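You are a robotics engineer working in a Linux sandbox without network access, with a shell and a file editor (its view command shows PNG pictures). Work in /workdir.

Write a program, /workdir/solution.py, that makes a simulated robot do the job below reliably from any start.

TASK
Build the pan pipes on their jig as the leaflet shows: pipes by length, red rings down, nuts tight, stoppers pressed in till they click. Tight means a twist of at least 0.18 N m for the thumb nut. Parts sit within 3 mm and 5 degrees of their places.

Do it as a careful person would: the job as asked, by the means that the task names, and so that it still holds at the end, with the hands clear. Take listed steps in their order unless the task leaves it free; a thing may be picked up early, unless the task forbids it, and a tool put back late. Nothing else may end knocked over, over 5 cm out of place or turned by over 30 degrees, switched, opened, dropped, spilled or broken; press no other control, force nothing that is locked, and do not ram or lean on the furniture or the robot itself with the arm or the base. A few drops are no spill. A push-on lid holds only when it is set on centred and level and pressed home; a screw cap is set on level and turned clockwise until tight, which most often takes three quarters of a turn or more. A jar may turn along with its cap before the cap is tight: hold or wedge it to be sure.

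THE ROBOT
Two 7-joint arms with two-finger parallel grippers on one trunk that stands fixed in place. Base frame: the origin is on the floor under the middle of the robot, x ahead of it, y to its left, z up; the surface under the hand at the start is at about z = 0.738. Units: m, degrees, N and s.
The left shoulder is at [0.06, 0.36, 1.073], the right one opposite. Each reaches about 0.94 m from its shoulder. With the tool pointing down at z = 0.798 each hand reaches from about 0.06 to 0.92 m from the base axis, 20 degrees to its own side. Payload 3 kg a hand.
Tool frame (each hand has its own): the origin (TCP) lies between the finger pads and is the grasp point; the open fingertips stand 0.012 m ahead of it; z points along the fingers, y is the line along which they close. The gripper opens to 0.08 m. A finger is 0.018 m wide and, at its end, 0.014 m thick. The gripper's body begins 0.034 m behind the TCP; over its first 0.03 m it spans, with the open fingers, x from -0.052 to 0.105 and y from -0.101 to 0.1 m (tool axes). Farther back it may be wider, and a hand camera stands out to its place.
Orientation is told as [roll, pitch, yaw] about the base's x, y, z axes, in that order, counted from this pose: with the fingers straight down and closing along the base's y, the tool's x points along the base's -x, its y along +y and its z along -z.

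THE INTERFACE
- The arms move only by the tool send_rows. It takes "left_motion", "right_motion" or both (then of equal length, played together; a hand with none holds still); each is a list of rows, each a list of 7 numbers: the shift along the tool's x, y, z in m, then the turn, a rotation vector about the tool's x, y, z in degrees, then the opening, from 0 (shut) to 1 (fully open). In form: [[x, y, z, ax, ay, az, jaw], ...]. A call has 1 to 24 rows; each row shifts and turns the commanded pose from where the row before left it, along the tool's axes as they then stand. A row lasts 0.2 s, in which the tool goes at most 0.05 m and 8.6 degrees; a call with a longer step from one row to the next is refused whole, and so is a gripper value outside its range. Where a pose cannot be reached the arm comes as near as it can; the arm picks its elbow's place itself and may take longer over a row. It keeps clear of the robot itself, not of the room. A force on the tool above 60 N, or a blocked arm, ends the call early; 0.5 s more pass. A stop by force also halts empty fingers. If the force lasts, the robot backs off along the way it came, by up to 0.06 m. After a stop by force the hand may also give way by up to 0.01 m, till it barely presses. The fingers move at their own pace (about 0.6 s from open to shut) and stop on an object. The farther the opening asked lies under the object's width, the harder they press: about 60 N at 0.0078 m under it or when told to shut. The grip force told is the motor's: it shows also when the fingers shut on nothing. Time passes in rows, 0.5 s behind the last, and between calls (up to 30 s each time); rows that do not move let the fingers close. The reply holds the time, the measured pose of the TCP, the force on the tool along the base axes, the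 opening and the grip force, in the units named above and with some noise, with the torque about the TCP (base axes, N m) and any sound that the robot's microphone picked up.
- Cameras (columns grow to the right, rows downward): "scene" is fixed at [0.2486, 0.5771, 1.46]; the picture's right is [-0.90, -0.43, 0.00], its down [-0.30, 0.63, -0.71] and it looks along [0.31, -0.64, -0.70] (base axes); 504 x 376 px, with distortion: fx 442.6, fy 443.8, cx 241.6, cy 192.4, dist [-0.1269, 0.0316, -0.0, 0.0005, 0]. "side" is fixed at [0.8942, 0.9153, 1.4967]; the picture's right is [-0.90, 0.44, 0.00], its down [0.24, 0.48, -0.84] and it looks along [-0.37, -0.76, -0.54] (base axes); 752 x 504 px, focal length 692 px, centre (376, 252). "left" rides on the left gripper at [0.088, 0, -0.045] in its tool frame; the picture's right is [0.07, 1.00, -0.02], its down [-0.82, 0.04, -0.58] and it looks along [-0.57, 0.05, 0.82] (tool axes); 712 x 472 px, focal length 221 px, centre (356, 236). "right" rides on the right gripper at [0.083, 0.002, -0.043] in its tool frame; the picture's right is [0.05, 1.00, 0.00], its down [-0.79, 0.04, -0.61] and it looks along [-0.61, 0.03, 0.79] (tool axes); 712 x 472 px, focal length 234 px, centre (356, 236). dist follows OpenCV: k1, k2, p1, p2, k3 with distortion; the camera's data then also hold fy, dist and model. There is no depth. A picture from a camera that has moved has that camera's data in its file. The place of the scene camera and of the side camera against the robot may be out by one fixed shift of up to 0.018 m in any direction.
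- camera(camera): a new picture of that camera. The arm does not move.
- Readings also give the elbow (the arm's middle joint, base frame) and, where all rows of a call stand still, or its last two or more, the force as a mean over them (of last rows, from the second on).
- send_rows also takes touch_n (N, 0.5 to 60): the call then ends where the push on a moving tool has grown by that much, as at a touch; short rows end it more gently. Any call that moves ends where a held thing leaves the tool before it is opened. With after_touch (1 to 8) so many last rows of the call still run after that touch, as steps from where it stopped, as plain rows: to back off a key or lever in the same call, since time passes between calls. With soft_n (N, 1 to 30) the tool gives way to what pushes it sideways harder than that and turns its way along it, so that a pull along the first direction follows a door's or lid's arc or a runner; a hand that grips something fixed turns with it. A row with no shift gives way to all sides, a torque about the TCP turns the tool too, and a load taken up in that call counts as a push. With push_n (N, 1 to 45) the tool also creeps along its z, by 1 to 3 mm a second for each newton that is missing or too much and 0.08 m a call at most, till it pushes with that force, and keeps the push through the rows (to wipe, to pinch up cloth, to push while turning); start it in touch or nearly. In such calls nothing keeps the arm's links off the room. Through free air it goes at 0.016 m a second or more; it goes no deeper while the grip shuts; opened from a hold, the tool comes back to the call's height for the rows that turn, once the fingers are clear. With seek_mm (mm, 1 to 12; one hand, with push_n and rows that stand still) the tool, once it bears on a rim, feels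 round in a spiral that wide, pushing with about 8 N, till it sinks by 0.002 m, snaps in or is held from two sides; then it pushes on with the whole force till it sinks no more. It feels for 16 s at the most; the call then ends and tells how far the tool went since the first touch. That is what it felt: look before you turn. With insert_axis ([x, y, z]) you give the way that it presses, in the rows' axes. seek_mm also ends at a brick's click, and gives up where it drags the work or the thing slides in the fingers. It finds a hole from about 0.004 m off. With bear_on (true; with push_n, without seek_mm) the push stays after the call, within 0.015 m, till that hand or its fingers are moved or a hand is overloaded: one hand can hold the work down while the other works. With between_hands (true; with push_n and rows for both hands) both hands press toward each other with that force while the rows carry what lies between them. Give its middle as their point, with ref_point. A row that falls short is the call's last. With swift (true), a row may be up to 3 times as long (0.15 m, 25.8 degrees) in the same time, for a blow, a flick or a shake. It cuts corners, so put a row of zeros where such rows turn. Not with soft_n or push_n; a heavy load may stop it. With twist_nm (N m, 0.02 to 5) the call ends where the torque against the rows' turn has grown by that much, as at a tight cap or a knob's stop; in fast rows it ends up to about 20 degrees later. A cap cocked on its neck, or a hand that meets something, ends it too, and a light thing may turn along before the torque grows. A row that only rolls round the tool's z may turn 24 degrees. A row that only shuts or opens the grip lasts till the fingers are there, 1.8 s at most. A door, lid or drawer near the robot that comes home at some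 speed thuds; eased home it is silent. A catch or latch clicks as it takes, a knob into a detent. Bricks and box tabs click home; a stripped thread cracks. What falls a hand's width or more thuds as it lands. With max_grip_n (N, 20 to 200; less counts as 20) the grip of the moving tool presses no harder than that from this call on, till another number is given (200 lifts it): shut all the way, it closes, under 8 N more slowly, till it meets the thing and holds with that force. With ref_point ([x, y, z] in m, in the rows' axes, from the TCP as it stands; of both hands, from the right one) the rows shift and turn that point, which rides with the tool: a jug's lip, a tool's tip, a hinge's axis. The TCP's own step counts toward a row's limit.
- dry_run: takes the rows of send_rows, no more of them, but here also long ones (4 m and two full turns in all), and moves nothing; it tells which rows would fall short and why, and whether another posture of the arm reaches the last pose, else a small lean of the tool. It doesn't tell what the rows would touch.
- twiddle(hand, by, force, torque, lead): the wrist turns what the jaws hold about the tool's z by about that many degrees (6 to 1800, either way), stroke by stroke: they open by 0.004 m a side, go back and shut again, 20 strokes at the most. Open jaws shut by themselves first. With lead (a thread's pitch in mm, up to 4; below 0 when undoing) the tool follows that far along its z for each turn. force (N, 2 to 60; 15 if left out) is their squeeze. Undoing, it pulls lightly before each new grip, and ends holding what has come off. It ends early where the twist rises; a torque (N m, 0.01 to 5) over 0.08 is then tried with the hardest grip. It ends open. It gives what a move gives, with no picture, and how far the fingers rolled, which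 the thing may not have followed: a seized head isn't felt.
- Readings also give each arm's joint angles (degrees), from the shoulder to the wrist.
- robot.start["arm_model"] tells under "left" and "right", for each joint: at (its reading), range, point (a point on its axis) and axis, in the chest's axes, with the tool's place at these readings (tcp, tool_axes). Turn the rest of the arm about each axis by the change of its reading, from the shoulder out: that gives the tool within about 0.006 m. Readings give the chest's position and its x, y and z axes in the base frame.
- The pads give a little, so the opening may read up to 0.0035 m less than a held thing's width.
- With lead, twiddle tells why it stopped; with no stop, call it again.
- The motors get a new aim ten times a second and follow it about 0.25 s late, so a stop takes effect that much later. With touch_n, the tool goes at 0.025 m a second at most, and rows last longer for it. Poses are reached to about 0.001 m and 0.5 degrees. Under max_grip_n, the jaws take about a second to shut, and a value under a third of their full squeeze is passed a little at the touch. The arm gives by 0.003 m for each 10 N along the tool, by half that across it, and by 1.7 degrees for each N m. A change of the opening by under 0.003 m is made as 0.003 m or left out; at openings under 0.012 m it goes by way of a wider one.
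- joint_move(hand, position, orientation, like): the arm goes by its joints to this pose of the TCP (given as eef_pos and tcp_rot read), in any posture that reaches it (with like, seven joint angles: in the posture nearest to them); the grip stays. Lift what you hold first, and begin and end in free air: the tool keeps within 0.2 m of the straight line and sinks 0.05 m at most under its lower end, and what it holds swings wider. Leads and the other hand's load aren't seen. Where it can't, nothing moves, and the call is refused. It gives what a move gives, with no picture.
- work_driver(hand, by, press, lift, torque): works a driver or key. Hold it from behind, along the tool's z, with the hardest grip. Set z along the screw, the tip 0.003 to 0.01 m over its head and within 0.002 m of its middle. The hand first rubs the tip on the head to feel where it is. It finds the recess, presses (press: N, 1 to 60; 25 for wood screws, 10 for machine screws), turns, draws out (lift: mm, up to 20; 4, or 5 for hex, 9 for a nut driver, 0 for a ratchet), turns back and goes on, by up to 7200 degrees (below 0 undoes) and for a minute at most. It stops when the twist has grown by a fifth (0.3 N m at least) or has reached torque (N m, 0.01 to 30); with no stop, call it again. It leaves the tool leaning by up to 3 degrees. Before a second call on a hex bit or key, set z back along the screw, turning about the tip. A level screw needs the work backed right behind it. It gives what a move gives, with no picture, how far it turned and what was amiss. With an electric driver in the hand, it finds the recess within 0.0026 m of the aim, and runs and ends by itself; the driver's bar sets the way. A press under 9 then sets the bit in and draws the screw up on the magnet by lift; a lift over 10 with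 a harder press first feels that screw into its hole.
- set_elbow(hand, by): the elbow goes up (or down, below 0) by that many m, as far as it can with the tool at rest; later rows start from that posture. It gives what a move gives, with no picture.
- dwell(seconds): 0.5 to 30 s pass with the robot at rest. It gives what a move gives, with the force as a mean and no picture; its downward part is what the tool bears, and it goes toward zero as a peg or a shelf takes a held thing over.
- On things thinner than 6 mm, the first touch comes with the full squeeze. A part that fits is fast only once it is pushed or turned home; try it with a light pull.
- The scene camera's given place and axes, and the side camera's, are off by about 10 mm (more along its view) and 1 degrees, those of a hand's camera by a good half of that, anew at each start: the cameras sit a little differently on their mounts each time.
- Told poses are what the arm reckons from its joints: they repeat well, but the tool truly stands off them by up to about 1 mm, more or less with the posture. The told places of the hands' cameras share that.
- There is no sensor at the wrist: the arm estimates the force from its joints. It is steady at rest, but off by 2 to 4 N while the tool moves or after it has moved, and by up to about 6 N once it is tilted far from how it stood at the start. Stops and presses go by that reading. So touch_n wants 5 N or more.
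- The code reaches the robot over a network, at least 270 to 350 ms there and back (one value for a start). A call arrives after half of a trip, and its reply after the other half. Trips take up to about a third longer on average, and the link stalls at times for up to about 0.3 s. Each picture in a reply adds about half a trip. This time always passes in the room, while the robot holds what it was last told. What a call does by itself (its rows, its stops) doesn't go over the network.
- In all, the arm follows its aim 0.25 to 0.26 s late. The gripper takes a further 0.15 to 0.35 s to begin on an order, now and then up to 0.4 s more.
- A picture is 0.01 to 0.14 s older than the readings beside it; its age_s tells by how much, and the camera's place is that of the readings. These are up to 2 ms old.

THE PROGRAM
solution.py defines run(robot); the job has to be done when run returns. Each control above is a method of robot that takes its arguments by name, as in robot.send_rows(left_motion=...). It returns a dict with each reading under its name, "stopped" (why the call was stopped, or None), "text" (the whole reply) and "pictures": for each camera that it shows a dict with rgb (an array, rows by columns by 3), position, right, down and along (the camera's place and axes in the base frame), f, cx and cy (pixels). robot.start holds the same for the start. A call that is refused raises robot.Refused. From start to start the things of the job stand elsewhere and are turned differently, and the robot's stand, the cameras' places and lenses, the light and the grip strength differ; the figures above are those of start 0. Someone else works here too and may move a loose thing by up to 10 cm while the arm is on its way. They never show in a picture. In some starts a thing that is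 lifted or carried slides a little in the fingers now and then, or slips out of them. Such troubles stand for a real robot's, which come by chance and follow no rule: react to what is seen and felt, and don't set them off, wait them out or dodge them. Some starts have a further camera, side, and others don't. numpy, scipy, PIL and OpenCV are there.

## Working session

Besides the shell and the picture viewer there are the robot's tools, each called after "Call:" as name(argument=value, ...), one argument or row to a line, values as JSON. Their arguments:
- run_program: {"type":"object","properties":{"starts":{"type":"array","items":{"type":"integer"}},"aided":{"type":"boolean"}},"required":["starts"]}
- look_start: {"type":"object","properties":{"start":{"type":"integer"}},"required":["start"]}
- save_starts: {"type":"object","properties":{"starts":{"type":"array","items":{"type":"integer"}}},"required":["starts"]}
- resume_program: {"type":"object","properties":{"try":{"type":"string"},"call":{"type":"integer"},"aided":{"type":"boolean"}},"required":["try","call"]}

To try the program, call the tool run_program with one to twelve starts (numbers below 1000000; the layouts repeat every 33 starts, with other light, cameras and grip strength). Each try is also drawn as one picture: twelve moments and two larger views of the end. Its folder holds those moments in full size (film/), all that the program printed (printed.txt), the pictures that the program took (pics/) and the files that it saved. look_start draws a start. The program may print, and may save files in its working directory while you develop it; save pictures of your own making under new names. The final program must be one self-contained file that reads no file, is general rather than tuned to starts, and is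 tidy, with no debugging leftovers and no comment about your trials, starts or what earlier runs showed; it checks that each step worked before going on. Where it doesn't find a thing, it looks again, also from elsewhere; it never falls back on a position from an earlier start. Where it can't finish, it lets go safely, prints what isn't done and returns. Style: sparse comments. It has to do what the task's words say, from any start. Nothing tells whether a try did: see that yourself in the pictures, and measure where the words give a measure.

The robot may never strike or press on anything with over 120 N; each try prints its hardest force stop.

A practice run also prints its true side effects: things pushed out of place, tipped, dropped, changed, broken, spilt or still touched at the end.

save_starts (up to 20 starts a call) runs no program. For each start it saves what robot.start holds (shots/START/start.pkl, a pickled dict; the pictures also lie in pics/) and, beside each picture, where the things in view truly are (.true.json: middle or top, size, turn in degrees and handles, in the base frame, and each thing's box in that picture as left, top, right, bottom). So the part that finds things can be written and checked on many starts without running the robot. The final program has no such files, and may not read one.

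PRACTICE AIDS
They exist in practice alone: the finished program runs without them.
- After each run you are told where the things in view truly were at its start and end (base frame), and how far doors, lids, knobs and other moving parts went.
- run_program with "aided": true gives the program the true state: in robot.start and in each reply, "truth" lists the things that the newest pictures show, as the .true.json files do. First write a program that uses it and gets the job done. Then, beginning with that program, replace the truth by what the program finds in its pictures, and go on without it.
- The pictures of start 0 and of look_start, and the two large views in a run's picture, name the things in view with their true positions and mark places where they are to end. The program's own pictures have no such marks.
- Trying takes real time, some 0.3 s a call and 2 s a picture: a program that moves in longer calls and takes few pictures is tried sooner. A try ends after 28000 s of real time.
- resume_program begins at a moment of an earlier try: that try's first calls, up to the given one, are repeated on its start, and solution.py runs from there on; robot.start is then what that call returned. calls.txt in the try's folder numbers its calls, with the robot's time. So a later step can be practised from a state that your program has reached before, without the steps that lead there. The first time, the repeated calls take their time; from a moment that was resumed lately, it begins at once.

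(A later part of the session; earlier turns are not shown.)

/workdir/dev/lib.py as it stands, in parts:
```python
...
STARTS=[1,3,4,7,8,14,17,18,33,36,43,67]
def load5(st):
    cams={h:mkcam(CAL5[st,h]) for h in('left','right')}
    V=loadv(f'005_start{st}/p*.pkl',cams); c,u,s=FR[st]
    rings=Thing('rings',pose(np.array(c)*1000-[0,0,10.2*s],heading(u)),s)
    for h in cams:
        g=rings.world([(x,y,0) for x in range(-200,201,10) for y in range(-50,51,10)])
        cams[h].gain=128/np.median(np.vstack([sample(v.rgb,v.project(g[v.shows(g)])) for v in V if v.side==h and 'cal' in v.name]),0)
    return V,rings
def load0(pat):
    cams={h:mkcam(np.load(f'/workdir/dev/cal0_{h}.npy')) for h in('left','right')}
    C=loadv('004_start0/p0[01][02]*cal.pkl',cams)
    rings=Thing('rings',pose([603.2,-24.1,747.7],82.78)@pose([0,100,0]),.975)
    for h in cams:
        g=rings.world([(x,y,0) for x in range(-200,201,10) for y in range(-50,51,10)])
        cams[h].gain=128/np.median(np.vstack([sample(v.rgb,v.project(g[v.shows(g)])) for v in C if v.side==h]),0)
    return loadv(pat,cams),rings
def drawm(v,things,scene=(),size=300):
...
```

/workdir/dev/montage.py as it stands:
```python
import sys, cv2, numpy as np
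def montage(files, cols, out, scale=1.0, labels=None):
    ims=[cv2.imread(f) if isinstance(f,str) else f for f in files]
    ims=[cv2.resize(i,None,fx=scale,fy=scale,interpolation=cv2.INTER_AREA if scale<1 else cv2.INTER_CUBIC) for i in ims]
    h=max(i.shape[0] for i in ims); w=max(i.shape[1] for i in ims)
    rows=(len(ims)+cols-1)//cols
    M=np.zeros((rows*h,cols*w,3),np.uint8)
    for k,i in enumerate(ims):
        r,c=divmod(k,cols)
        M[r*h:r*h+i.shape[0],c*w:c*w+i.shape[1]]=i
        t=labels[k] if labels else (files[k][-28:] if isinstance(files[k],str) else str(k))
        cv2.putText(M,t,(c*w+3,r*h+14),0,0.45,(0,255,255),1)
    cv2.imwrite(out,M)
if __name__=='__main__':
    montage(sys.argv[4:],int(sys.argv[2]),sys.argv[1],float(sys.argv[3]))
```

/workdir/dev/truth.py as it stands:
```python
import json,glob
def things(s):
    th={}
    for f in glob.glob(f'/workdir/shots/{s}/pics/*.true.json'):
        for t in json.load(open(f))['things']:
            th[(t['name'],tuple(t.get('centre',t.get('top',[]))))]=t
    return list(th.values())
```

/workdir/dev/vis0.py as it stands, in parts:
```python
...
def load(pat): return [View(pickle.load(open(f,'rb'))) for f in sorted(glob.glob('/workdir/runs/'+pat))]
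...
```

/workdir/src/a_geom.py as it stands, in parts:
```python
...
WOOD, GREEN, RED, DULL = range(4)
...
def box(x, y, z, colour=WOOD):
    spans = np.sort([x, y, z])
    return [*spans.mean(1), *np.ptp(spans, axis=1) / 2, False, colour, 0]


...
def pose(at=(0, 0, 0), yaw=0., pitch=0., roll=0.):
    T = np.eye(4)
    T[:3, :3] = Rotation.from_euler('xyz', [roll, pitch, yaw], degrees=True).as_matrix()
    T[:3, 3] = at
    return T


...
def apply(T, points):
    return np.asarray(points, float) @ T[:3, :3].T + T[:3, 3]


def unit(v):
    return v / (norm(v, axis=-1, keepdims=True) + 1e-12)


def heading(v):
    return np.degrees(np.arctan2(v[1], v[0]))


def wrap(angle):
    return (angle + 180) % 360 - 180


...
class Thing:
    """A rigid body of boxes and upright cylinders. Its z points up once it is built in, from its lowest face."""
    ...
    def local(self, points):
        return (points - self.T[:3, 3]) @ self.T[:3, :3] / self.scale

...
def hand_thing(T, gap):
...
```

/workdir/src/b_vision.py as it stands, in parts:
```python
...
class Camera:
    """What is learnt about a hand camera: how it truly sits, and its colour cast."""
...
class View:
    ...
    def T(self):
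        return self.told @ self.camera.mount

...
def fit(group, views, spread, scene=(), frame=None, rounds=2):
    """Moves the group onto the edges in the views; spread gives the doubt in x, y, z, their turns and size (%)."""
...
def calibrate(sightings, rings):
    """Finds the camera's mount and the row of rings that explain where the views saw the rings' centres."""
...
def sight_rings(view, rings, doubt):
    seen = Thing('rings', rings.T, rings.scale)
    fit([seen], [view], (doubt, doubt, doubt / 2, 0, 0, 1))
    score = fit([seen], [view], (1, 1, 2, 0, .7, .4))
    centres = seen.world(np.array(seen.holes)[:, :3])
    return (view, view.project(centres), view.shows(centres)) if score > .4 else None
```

View /tmp/m.png

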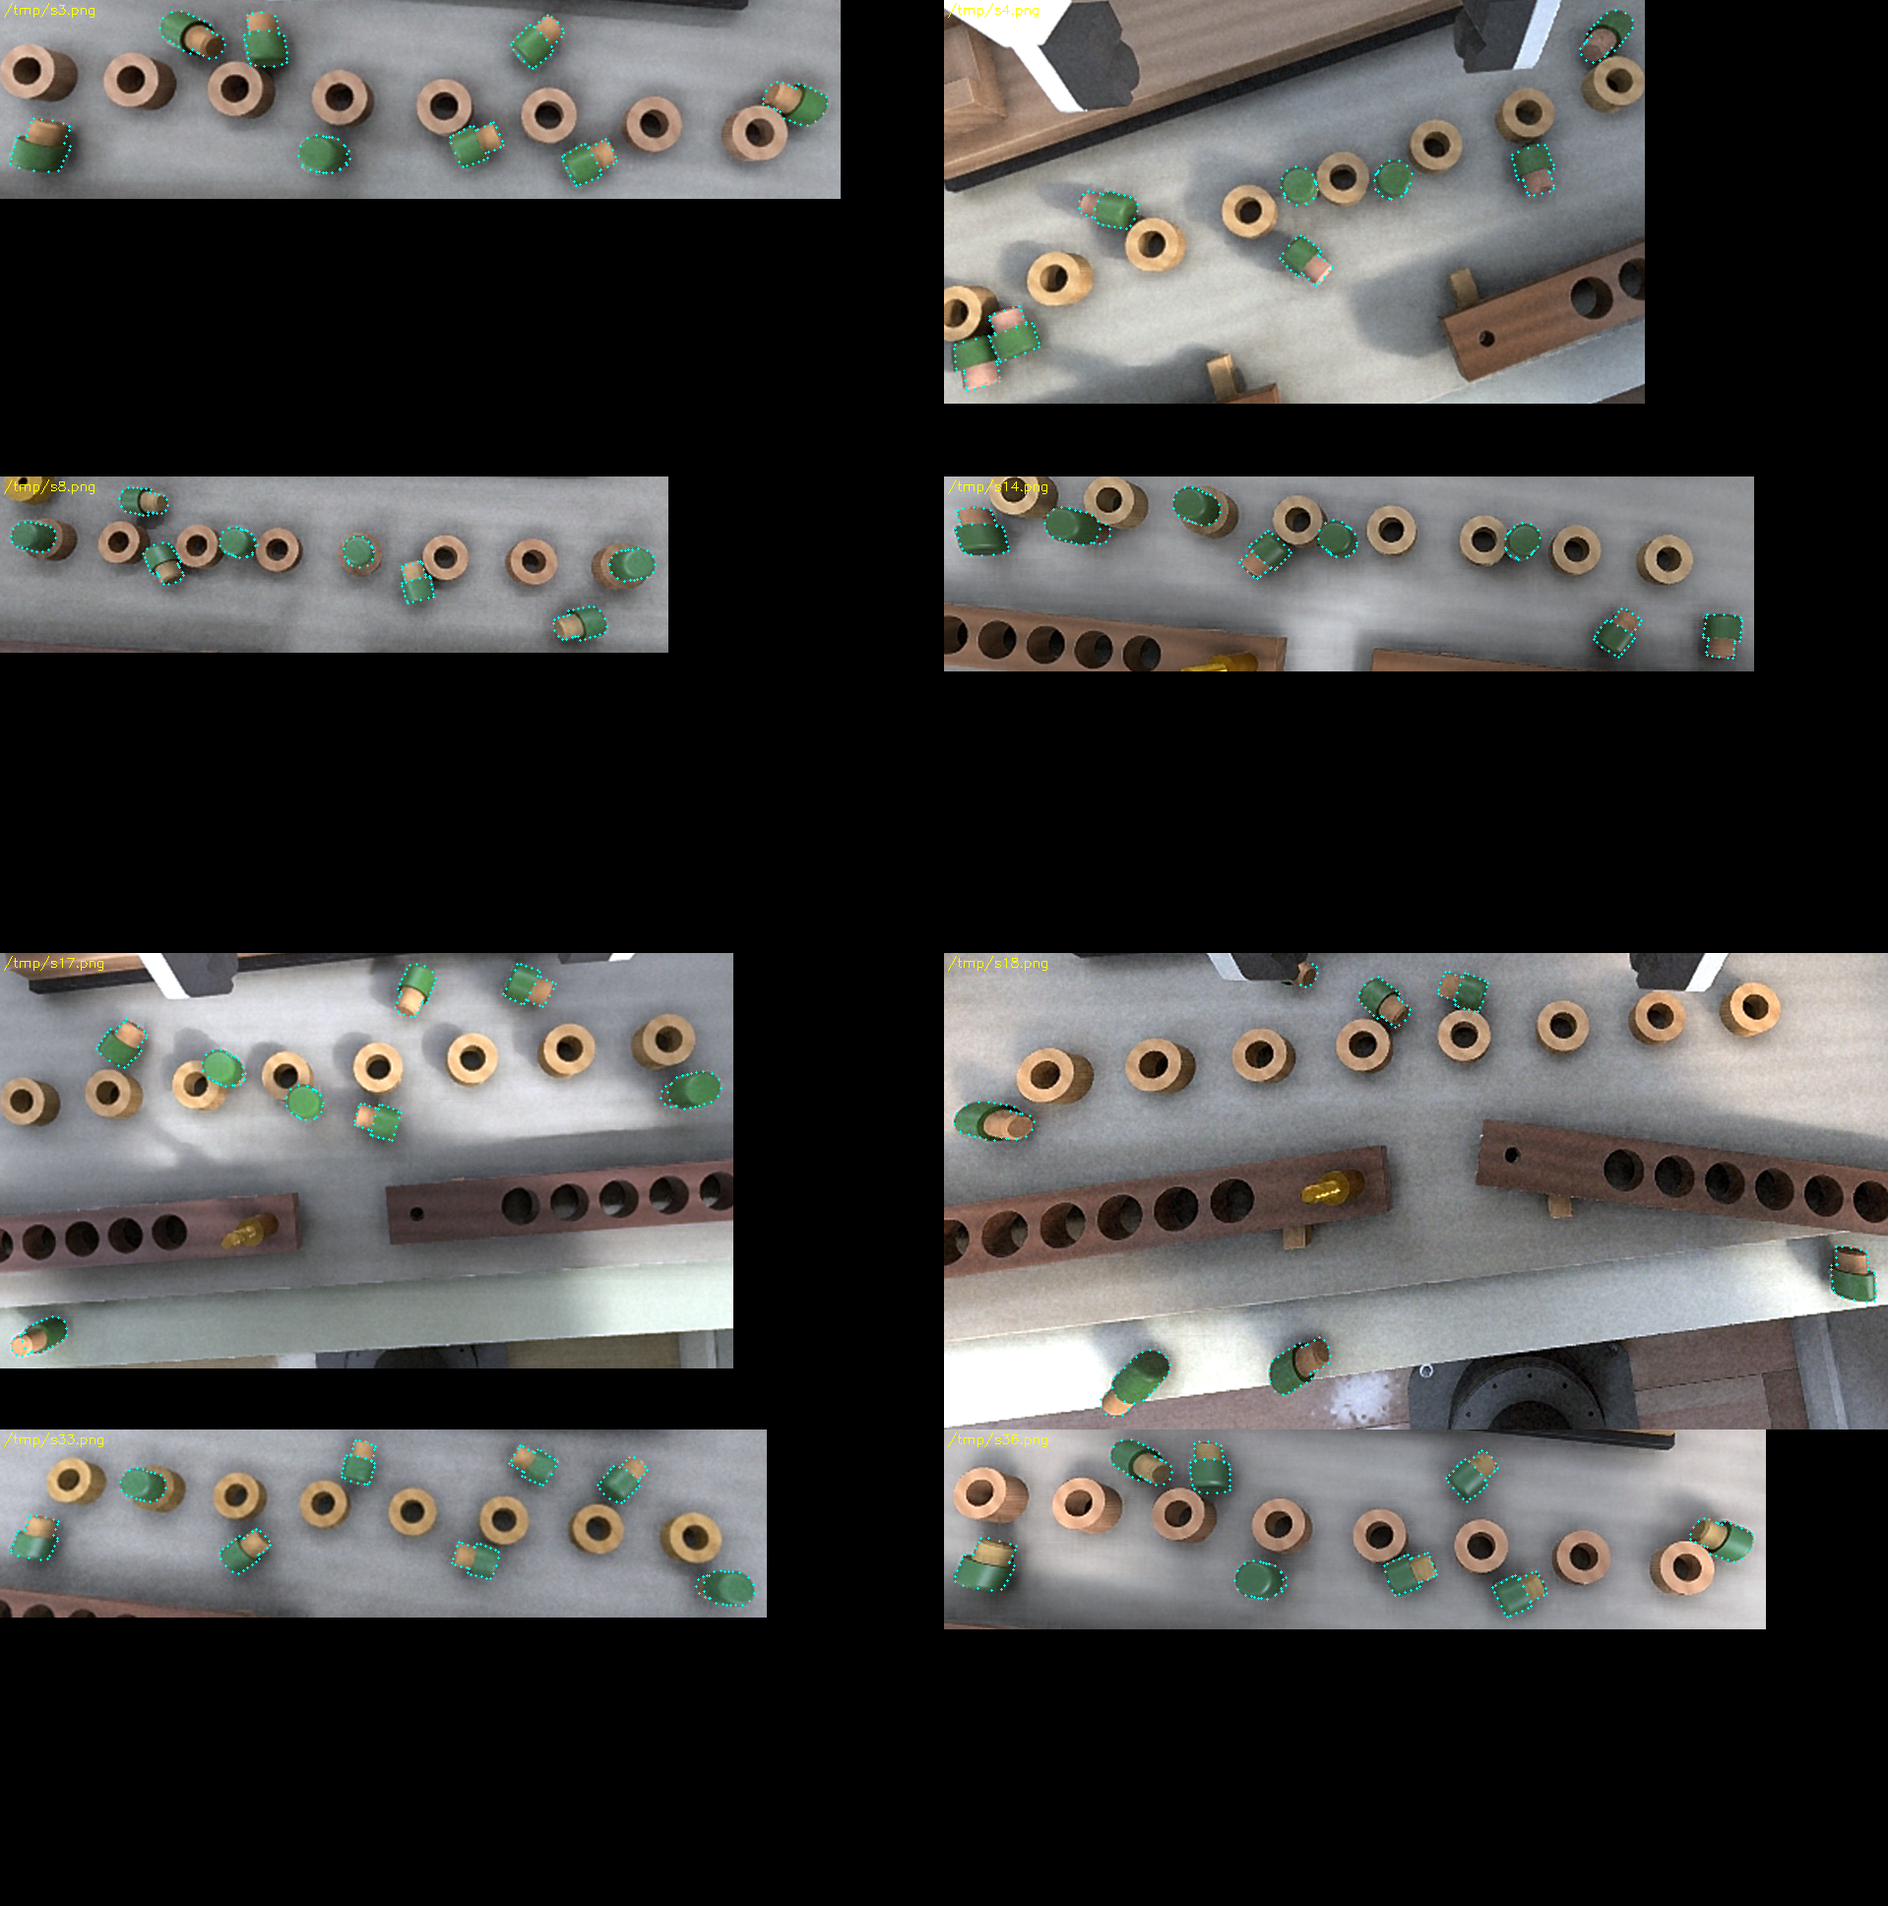

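```bash
cd /workdir/dev
cat > t6.py <<'E'
from lib import *
def pads(v,q=(8.8,0,9.4,-5,12.3)):
    gap=(v.hand.solids[5,1]-7.25)*2
    return Thing('pads',v.hand.T,shape=(np.array([box((-q[0],q[0]),(s*(gap/2+q[1]),s*(gap/2+q[2])),(q[3],q[4]),DULL) for s in(1,-1)],float),[]))
ims=[];D=[]
for st in STARTS:
    V,r0=load5(st)
    for h in('left','right'):
        W=[v for v in V if v.side==h and 'over' not in v.name][:7]; m5=W[0].camera.mount.copy()
        r=Thing('rings',r0.T,r0.scale); calibrate([sight_rings(v,r,2) for v in W],r)
        o=[]
        for v in W[:2]:
            p=pads(v); H=v.hand; v.hand=Thing('nut',pose()); s=fit([p],[v],(1,1,1,0,0,0),frame=H.T); o.append(np.r_[H.local(p.T[:3,3]),s])
            if st in(1,4) and v is W[0]: ims.append(drawm(v,[p],size=900))
            v.hand=H
        D.append(o)
D=np.array(D); ax=np.array([[-.59,0,.807],[0,1,0],[.807,0,.59]])
print('mean',(D[...,:3].mean((0,1))),'std along/lat/perp',(D[:,0,:3]@ax.T).std(0),'repeat',((D[:,0,:3]-D[:,1,:3])@ax.T).std(0),D[...,3].min(),D[...,3].mean())
montage(ims,1,'/tmp/m.png')
E
python3 t6.py
```

```text
mean [-0.02  0.01 -0.09] std along/lat/perp [0.29 0.24 0.19] repeat [0.24 0.2  0.21] 0.3309000683707797 0.3983840384614011
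```

View /tmp/m.png

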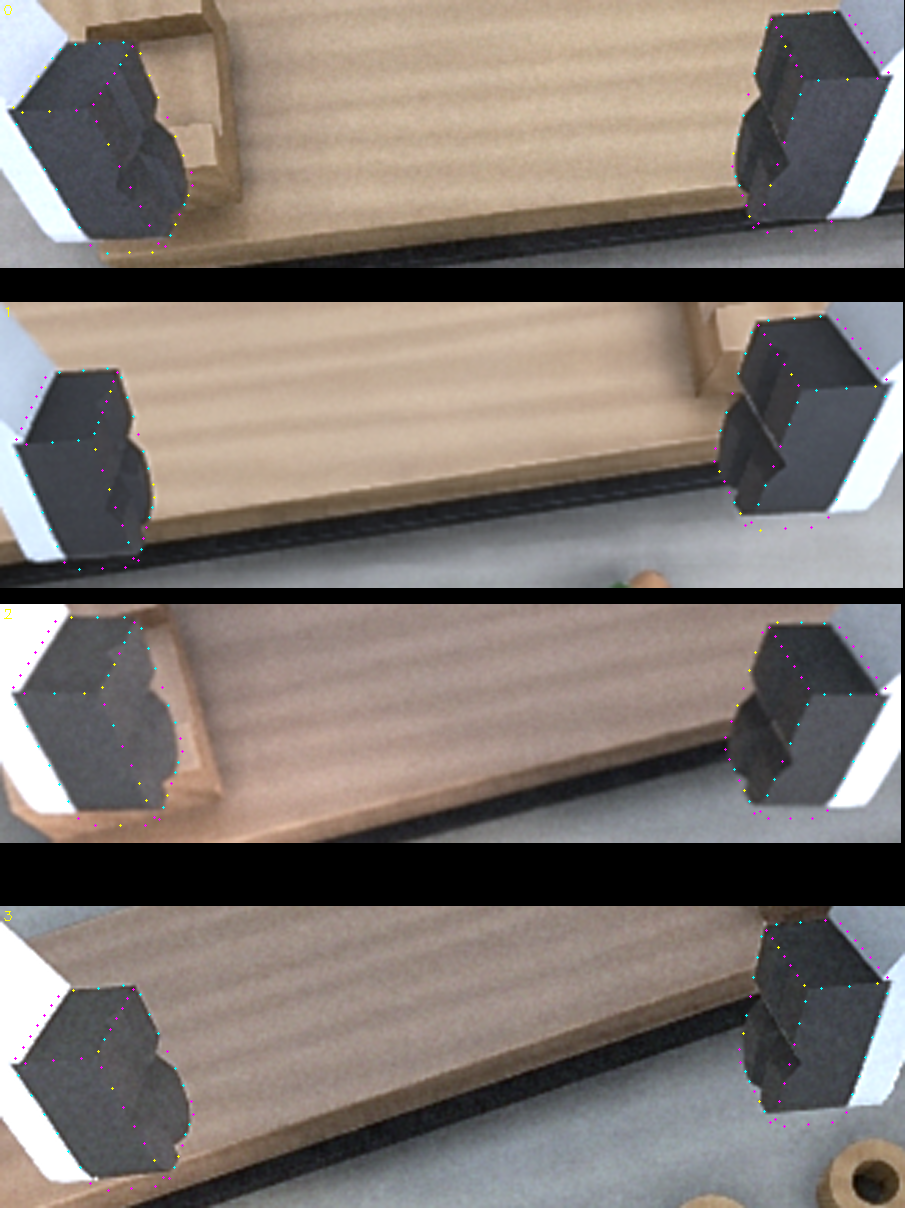

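```bash
cd /workdir && ls src && cat src/c_bench.py | head -50 && head -c 900 runs/005_start1/log.txt && grep -h STOP runs/005*/printed.txt | sort | uniq -c | head
```

```text
a_geom.py
b_vision.py
c_bench.py
def family(kind):
    return 'pipe' if kind in PIPES else kind.split()[-1]


def lying(thing):
    return abs(thing.T[2, 2]) < .6


def doubt_of(thing, shift):
    if family(thing.kind) == 'band':
        return shift, shift, 2, 0, 1, shift / 3
    if lying(thing):
        return shift, shift, 0, 0, 0, shift * 110 / thing.height
    return shift, shift, 0, 0, 0, 0


class Bench:
    """What is known of the work. The tray's x runs to the robot's left and its y toward the robot."""
    SURE = {'band': .36, 'nut': .52, 'pipe': .38, 'stopper': .33, 'jig': .35}

    def __init__(self, rings):
        self.rings, self.scale, self.mat = rings, rings.scale, rings.T[2, 3]
        self.fixed = [rings, self.make('pegs', rings.T)]
        self.jig = self.make('jig', rings.T @ pose([0, -102.4 * self.scale, 0]))
        self.built, self.loose, self.held = [self.jig], [], []

    def make(self, kind, T):
        return Thing(kind, T, self.scale)

    @property
    def things(self):
        return self.fixed + self.built + self.loose + self.held

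    @property
    def missing(self):
        kinds = [thing.kind for thing in self.things]
        return [kind for kind, count in KIT.items() if kinds.count(kind) < count]

    def ground(self, point):
        x, y, _ = self.rings.local(point)
        if (np.abs(self.jig.local(point)[:2]) < (113, 38)).all():
            return self.mat + JIG_TOP * self.scale
        return self.mat - 10 * (abs(x) > 400 or not -200 < y < 115)

    def spot(self, view, uv, height):
        """Where a thing stands that is seen at uv, that high over its support."""
        point = view.on_level(uv, self.mat + height * self.scale)
        return view.on_level(uv, self.ground(point) + height * self.scale)

    def laid(self, kind, point, at, yaw=0., pitch=0.):
right [ 0.6394 -0.0193  0.8682] [0.6397, -0.0189, 0.8687] [0.1, 30.1, 0.1] [20.0, 55.2, 10.7, 62.2, 5.0, 89.9, 27.1]
right [ 0.5398 -0.0193  0.8942] [0.5395, -0.0187, 0.8945] [0.0, -4.9, 0.1] [29.4, 19.5, 6.4, 122.0, -8.7, 35.0, 42.2]
right [ 0.6168 -0.0319  0.904 ] [0.6163, -0.0324, 0.9044] [0.0, 5.1, 99.8] [13.1, 30.6, 20.6, 102.8, -19.3, 51.8, -56.2]
right [0.6272 0.0022 0.888 ] [0.6279, 0.002, 0.8879] [-0.1, 29.9, 50.2] [30.0, 56.7, 9.2, 55.8, -14.4, 97.3, -11.3]
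right [0.5876 0.0183 0.904 ] [0.5879, 0.0185, 0.9042] [-0.2, 5.2, -60.3] [37.5, 28.5, -3.2, 104.3, 9.1, 47.3, 88.8]
left [0.6394 0.0608 0.8682] [0.6394, 0.0597, 0.8681] [-0.3, 30.1, -0.1] [17.0, 50.6, 10.0, 70.5, 4.9, 86.8, 23.8]
left [0.5398 0.0608 0.8942] [0.5398, 0.061, 0.8942] [0.1, -4.8, 0.3] [25.8, 16.4, 6.4, 126.9, -8.1, 33.0, 38.8]
left [0.6168 0.0734 0.904 ] [0.6164, 0.0729, 0.9035] [-0.2, 5.0, -100.4] [9.9, 27.3, 1
```

```bash
cd /workdir/src && cat > d_arm.py <<'E'
DOWNWARD = np.diag([-1., 1., -1., 1.])


class Trouble(Exception):
    """A step did not go as planned."""


def tool(at, yaw=0., pitch=0., roll=0.):
    """Tool pose; at yaw 0 the camera is on the robot's side, and a positive pitch raises it."""
    return pose(at, yaw, pitch, roll) @ DOWNWARD


def angles(T):
    return Rotation.from_matrix((T @ DOWNWARD)[:3, :3]).as_euler('ZYX', degrees=True)


def shifted(T, shift):
    return pose(shift) @ T


def at_level(T, z):
    return shifted(T, UP * (z - T[2, 3]))


def between(a, b, step=45., turn=8.2, long_way=False):
    """Evenly spaced tool poses from a (left out) to b."""
    start, change = angles(a), wrap(angles(b) - angles(a))
    change[0] -= long_way * np.copysign(360, change[0])
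    shift = b[:3, 3] - a[:3, 3]
    n = int(max(norm(shift) / step, norm(change) / turn)) + 1
    return [tool(a[:3, 3] + shift * i / n, *(start + change * i / n)) for i in range(1, n + 1)]


class Arm:
    def __init__(self, robot, side):
        self.robot, self.side, self.sign = robot, side, 1 if side == 'left' else -1
        self.shoulder = np.array([60., 360. * self.sign, 1073.])
        self.camera, self.reply = Camera(), robot.start
        self.aim, self.opening = self.T, self.gap
        self.load, self.grasp, self.snapped = None, None, False

    def read(self, name):
        return np.array(self.reply[f'{self.side}_{name}'], float)

    @property
    def T(self):
        return tool(self.read('eef_pos') * 1000, *self.read('tcp_rot')[::-1])

    @property
    def gap(self):
        return float(self.read('finger_gap')) * 1000

    def slack(self, poses):
        """How far each tool pose is inside the arm's reach and joint ranges with the elbow up; below 0 it is not."""
        poses = np.reshape(poses, (-1, 4, 4))
        x, z = poses[:, :3, 0], poses[:, :3, 2]
        flange = poses[:, :3, 3] - 207 * z - self.shoulder
        forearm = unit(unit(flange * [1, 1, 0]) - UP)
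        for _ in range(7):
            offset = unit(np.cross(z, np.cross(forearm, z)))
            wrist = flange - 88 * offset
            span, out = norm(wrist, axis=1), unit(wrist * [1, 1, 0])
            bend = np.arccos(np.clip((span ** 2 + 392.8 ** 2 - 326.6 ** 2) / (2 * 392.8 * span), -1, 1))
            rise = (np.arcsin(wrist[:, 2] / span) - bend - np.radians(12.1))[:, None]
            forearm = out * np.cos(rise) + UP * np.sin(rise)
        fifth = np.degrees(np.arccos(np.clip((unit(np.cross(forearm, z)) * np.cross(UP, out)).sum(1), -1, 1)))
        sixth = np.degrees(np.arccos(np.clip((forearm * z).sum(1), -1, 1)))
        seventh = heading([-(offset * x).sum(1), (np.cross(offset, x) * z).sum(1)])
        self.dbg = span, fifth, sixth, seventh
        return np.min([(704 - span) / 2, (span - 280) / 2, 105 - fifth, sixth - 14, 145 - sixth,
                       156 - np.abs(wrap(seventh + 45 * self.sign))], 0)

    def send(self, poses, opening=None, rest=0, **options):
        """Runs through the poses, a row each, and tells whether the call was stopped."""
        self.opening = self.opening if opening is None else opening
        poses = [self.aim, *poses]
        poses += poses[-1:] * rest
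        rows = []
        for a, b in zip(poses, poses[1:]):
            step = inv(a) @ b
            turn = Rotation.from_matrix(step[:3, :3]).as_rotvec(degrees=True)
            rows.append(np.round([*step[:3, 3] / 1000, *turn, min(self.opening / 80, 1)], 7).tolist())
        self.aim = poses[-1]
        for i in range(0, len(rows), 24):
            self.reply = self.robot.send_rows(**{f'{self.side}_motion': rows[i:i + 24]}, **options)
            self.snapped |= any(sound in str(self.reply.get('heard')) for sound in ('snap', 'click'))
            if self.reply['stopped']:
                self.aim = self.T
                break
        if self.load:
            self.load.T = self.T @ self.grasp
            if self.gap < 8:
                raise Trouble(f'the {self.load.kind} slipped out of the fingers')
        return bool(self.reply['stopped'])

    def follow(self, poses, opening=None, rest=1):
        if self.send(poses, opening, rest):
            raise Trouble(f'the {self.side} arm was stopped: {self.reply["stopped"]}')
        miss = inv(self.aim) @ self.T
        if norm(miss[:3, 3]) > 4 or Rotation.from_matrix(miss[:3, :3]).magnitude() > np.radians(2):
            self.aim = self.T
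            raise Trouble(f'the {self.side} arm fell short')

    def move(self, goal, step=45., opening=None, rest=1):
        self.follow(between(self.aim, goal, step), opening, rest)

    def settle(self, goal, tolerance=.3):
        """Moves to a near goal and takes out what the joints' friction leaves."""
        for _ in range(3):
            if np.abs(apply(self.T, 100 * np.eye(4, 3)) - apply(goal, 100 * np.eye(4, 3))).max() < tolerance:
                break
            self.move(self.aim @ inv(self.T) @ goal, 10)

    def feel(self, depth, force=6., step=2.):
        """Goes down by the depth unless the tool touches something first; tells how much of it is left."""
        goal = self.T[2, 3] - depth
        self.send(between(self.aim, shifted(self.aim, -UP * depth), step), touch_n=force)
        return self.T[2, 3] - goal

    def jaws(self, opening, rest=0, **options):
        self.send([], opening, rest + 1, **options)

    def look(self):
        picture = self.robot.camera(camera=self.side)['pictures'][self.side]
        return View(picture, self.camera, hand_thing(self.T, self.gap))
E
cd ../dev && cat > t7.py <<'E'
from lib import *
import re
class R: start={f'{h}_{k}':v for h in('left','right') for k,v in(('eef_pos',[.5,0,1]),('tcp_rot',[0,0,0]),('finger_gap',.08))}
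A={h:Arm(R,h) for h in('left','right')}; E=[]
for f in glob.glob('../runs/005*/p*.pkl')[::2]:
    r=pickle.load(open(f,'rb'))['readings']; h='left' if '_left_' in f else 'right'; a=A[h]; a.reply=r; s=a.slack(a.T)[0]; j=r[h+'_joint angles']
    d=[x[0] for x in a.dbg]; E.append([d[1]-abs(j[4]),d[2]-j[5],wrap(d[3]*a.sign-j[6])])
    if d[0]>695: print(f[8:-4],'span %.0f'%d[0],r[h+'_tcp_rot'],j[3])
E=np.array(E); print(E.mean(0),E.std(0),abs(E).max(0))
print(pickle.load(open('../shots/1/start.pkl','rb')).keys())
E
python3 t7.py
```

```text
005_start4/p005_right_cal span 719 [0.0, 29.3, 50.3] 25.6
005_start4/p016_left_pipes span 715 [-0.1, 30.0, -0.1] 39.2
005_start4/p002_right_cal span 700 [0.1, 30.0, 0.0] 53.7
005_start1/p005_right_cal span 696 [-0.1, 29.9, 50.2] 55.8
005_start1/p016_left_pipes span 719 [-0.1, 29.0, -0.1] 29.2
005_start43/p013_left_cal span 703 [0.1, 30.0, -50.1] 51.3
005_start67/p005_right_cal span 695 [0.1, 29.6, 50.2] 56.4
005_start67/p016_left_pipes span 719 [-0.1, 29.0, 0.0] 26.3
005_start18/p005_right_cal span 719 [0.5, 29.0, 52.0] 31.5
[-0.9  -0.11 -2.11] [6.31 0.97 3.31] [28.53  4.68 15.18]
dict_keys(['stopped', 'text', 'time', 'left_eef_pos', 'left_tcp_rot', 'left_ft_force', 'left_ft_torque', 'left_finger_gap', 'left_grasp_force', 'left_joint angles', 'left_elbow', 'right_eef_pos', 'right_tcp_rot', 'right_ft_force', 'right_ft_torque', 'right_finger_gap', 'right_grasp_force', 'right_joint angles', 'right_elbow', 'chest position', 'chest axes', 'pictures', 'arm_model'])
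```

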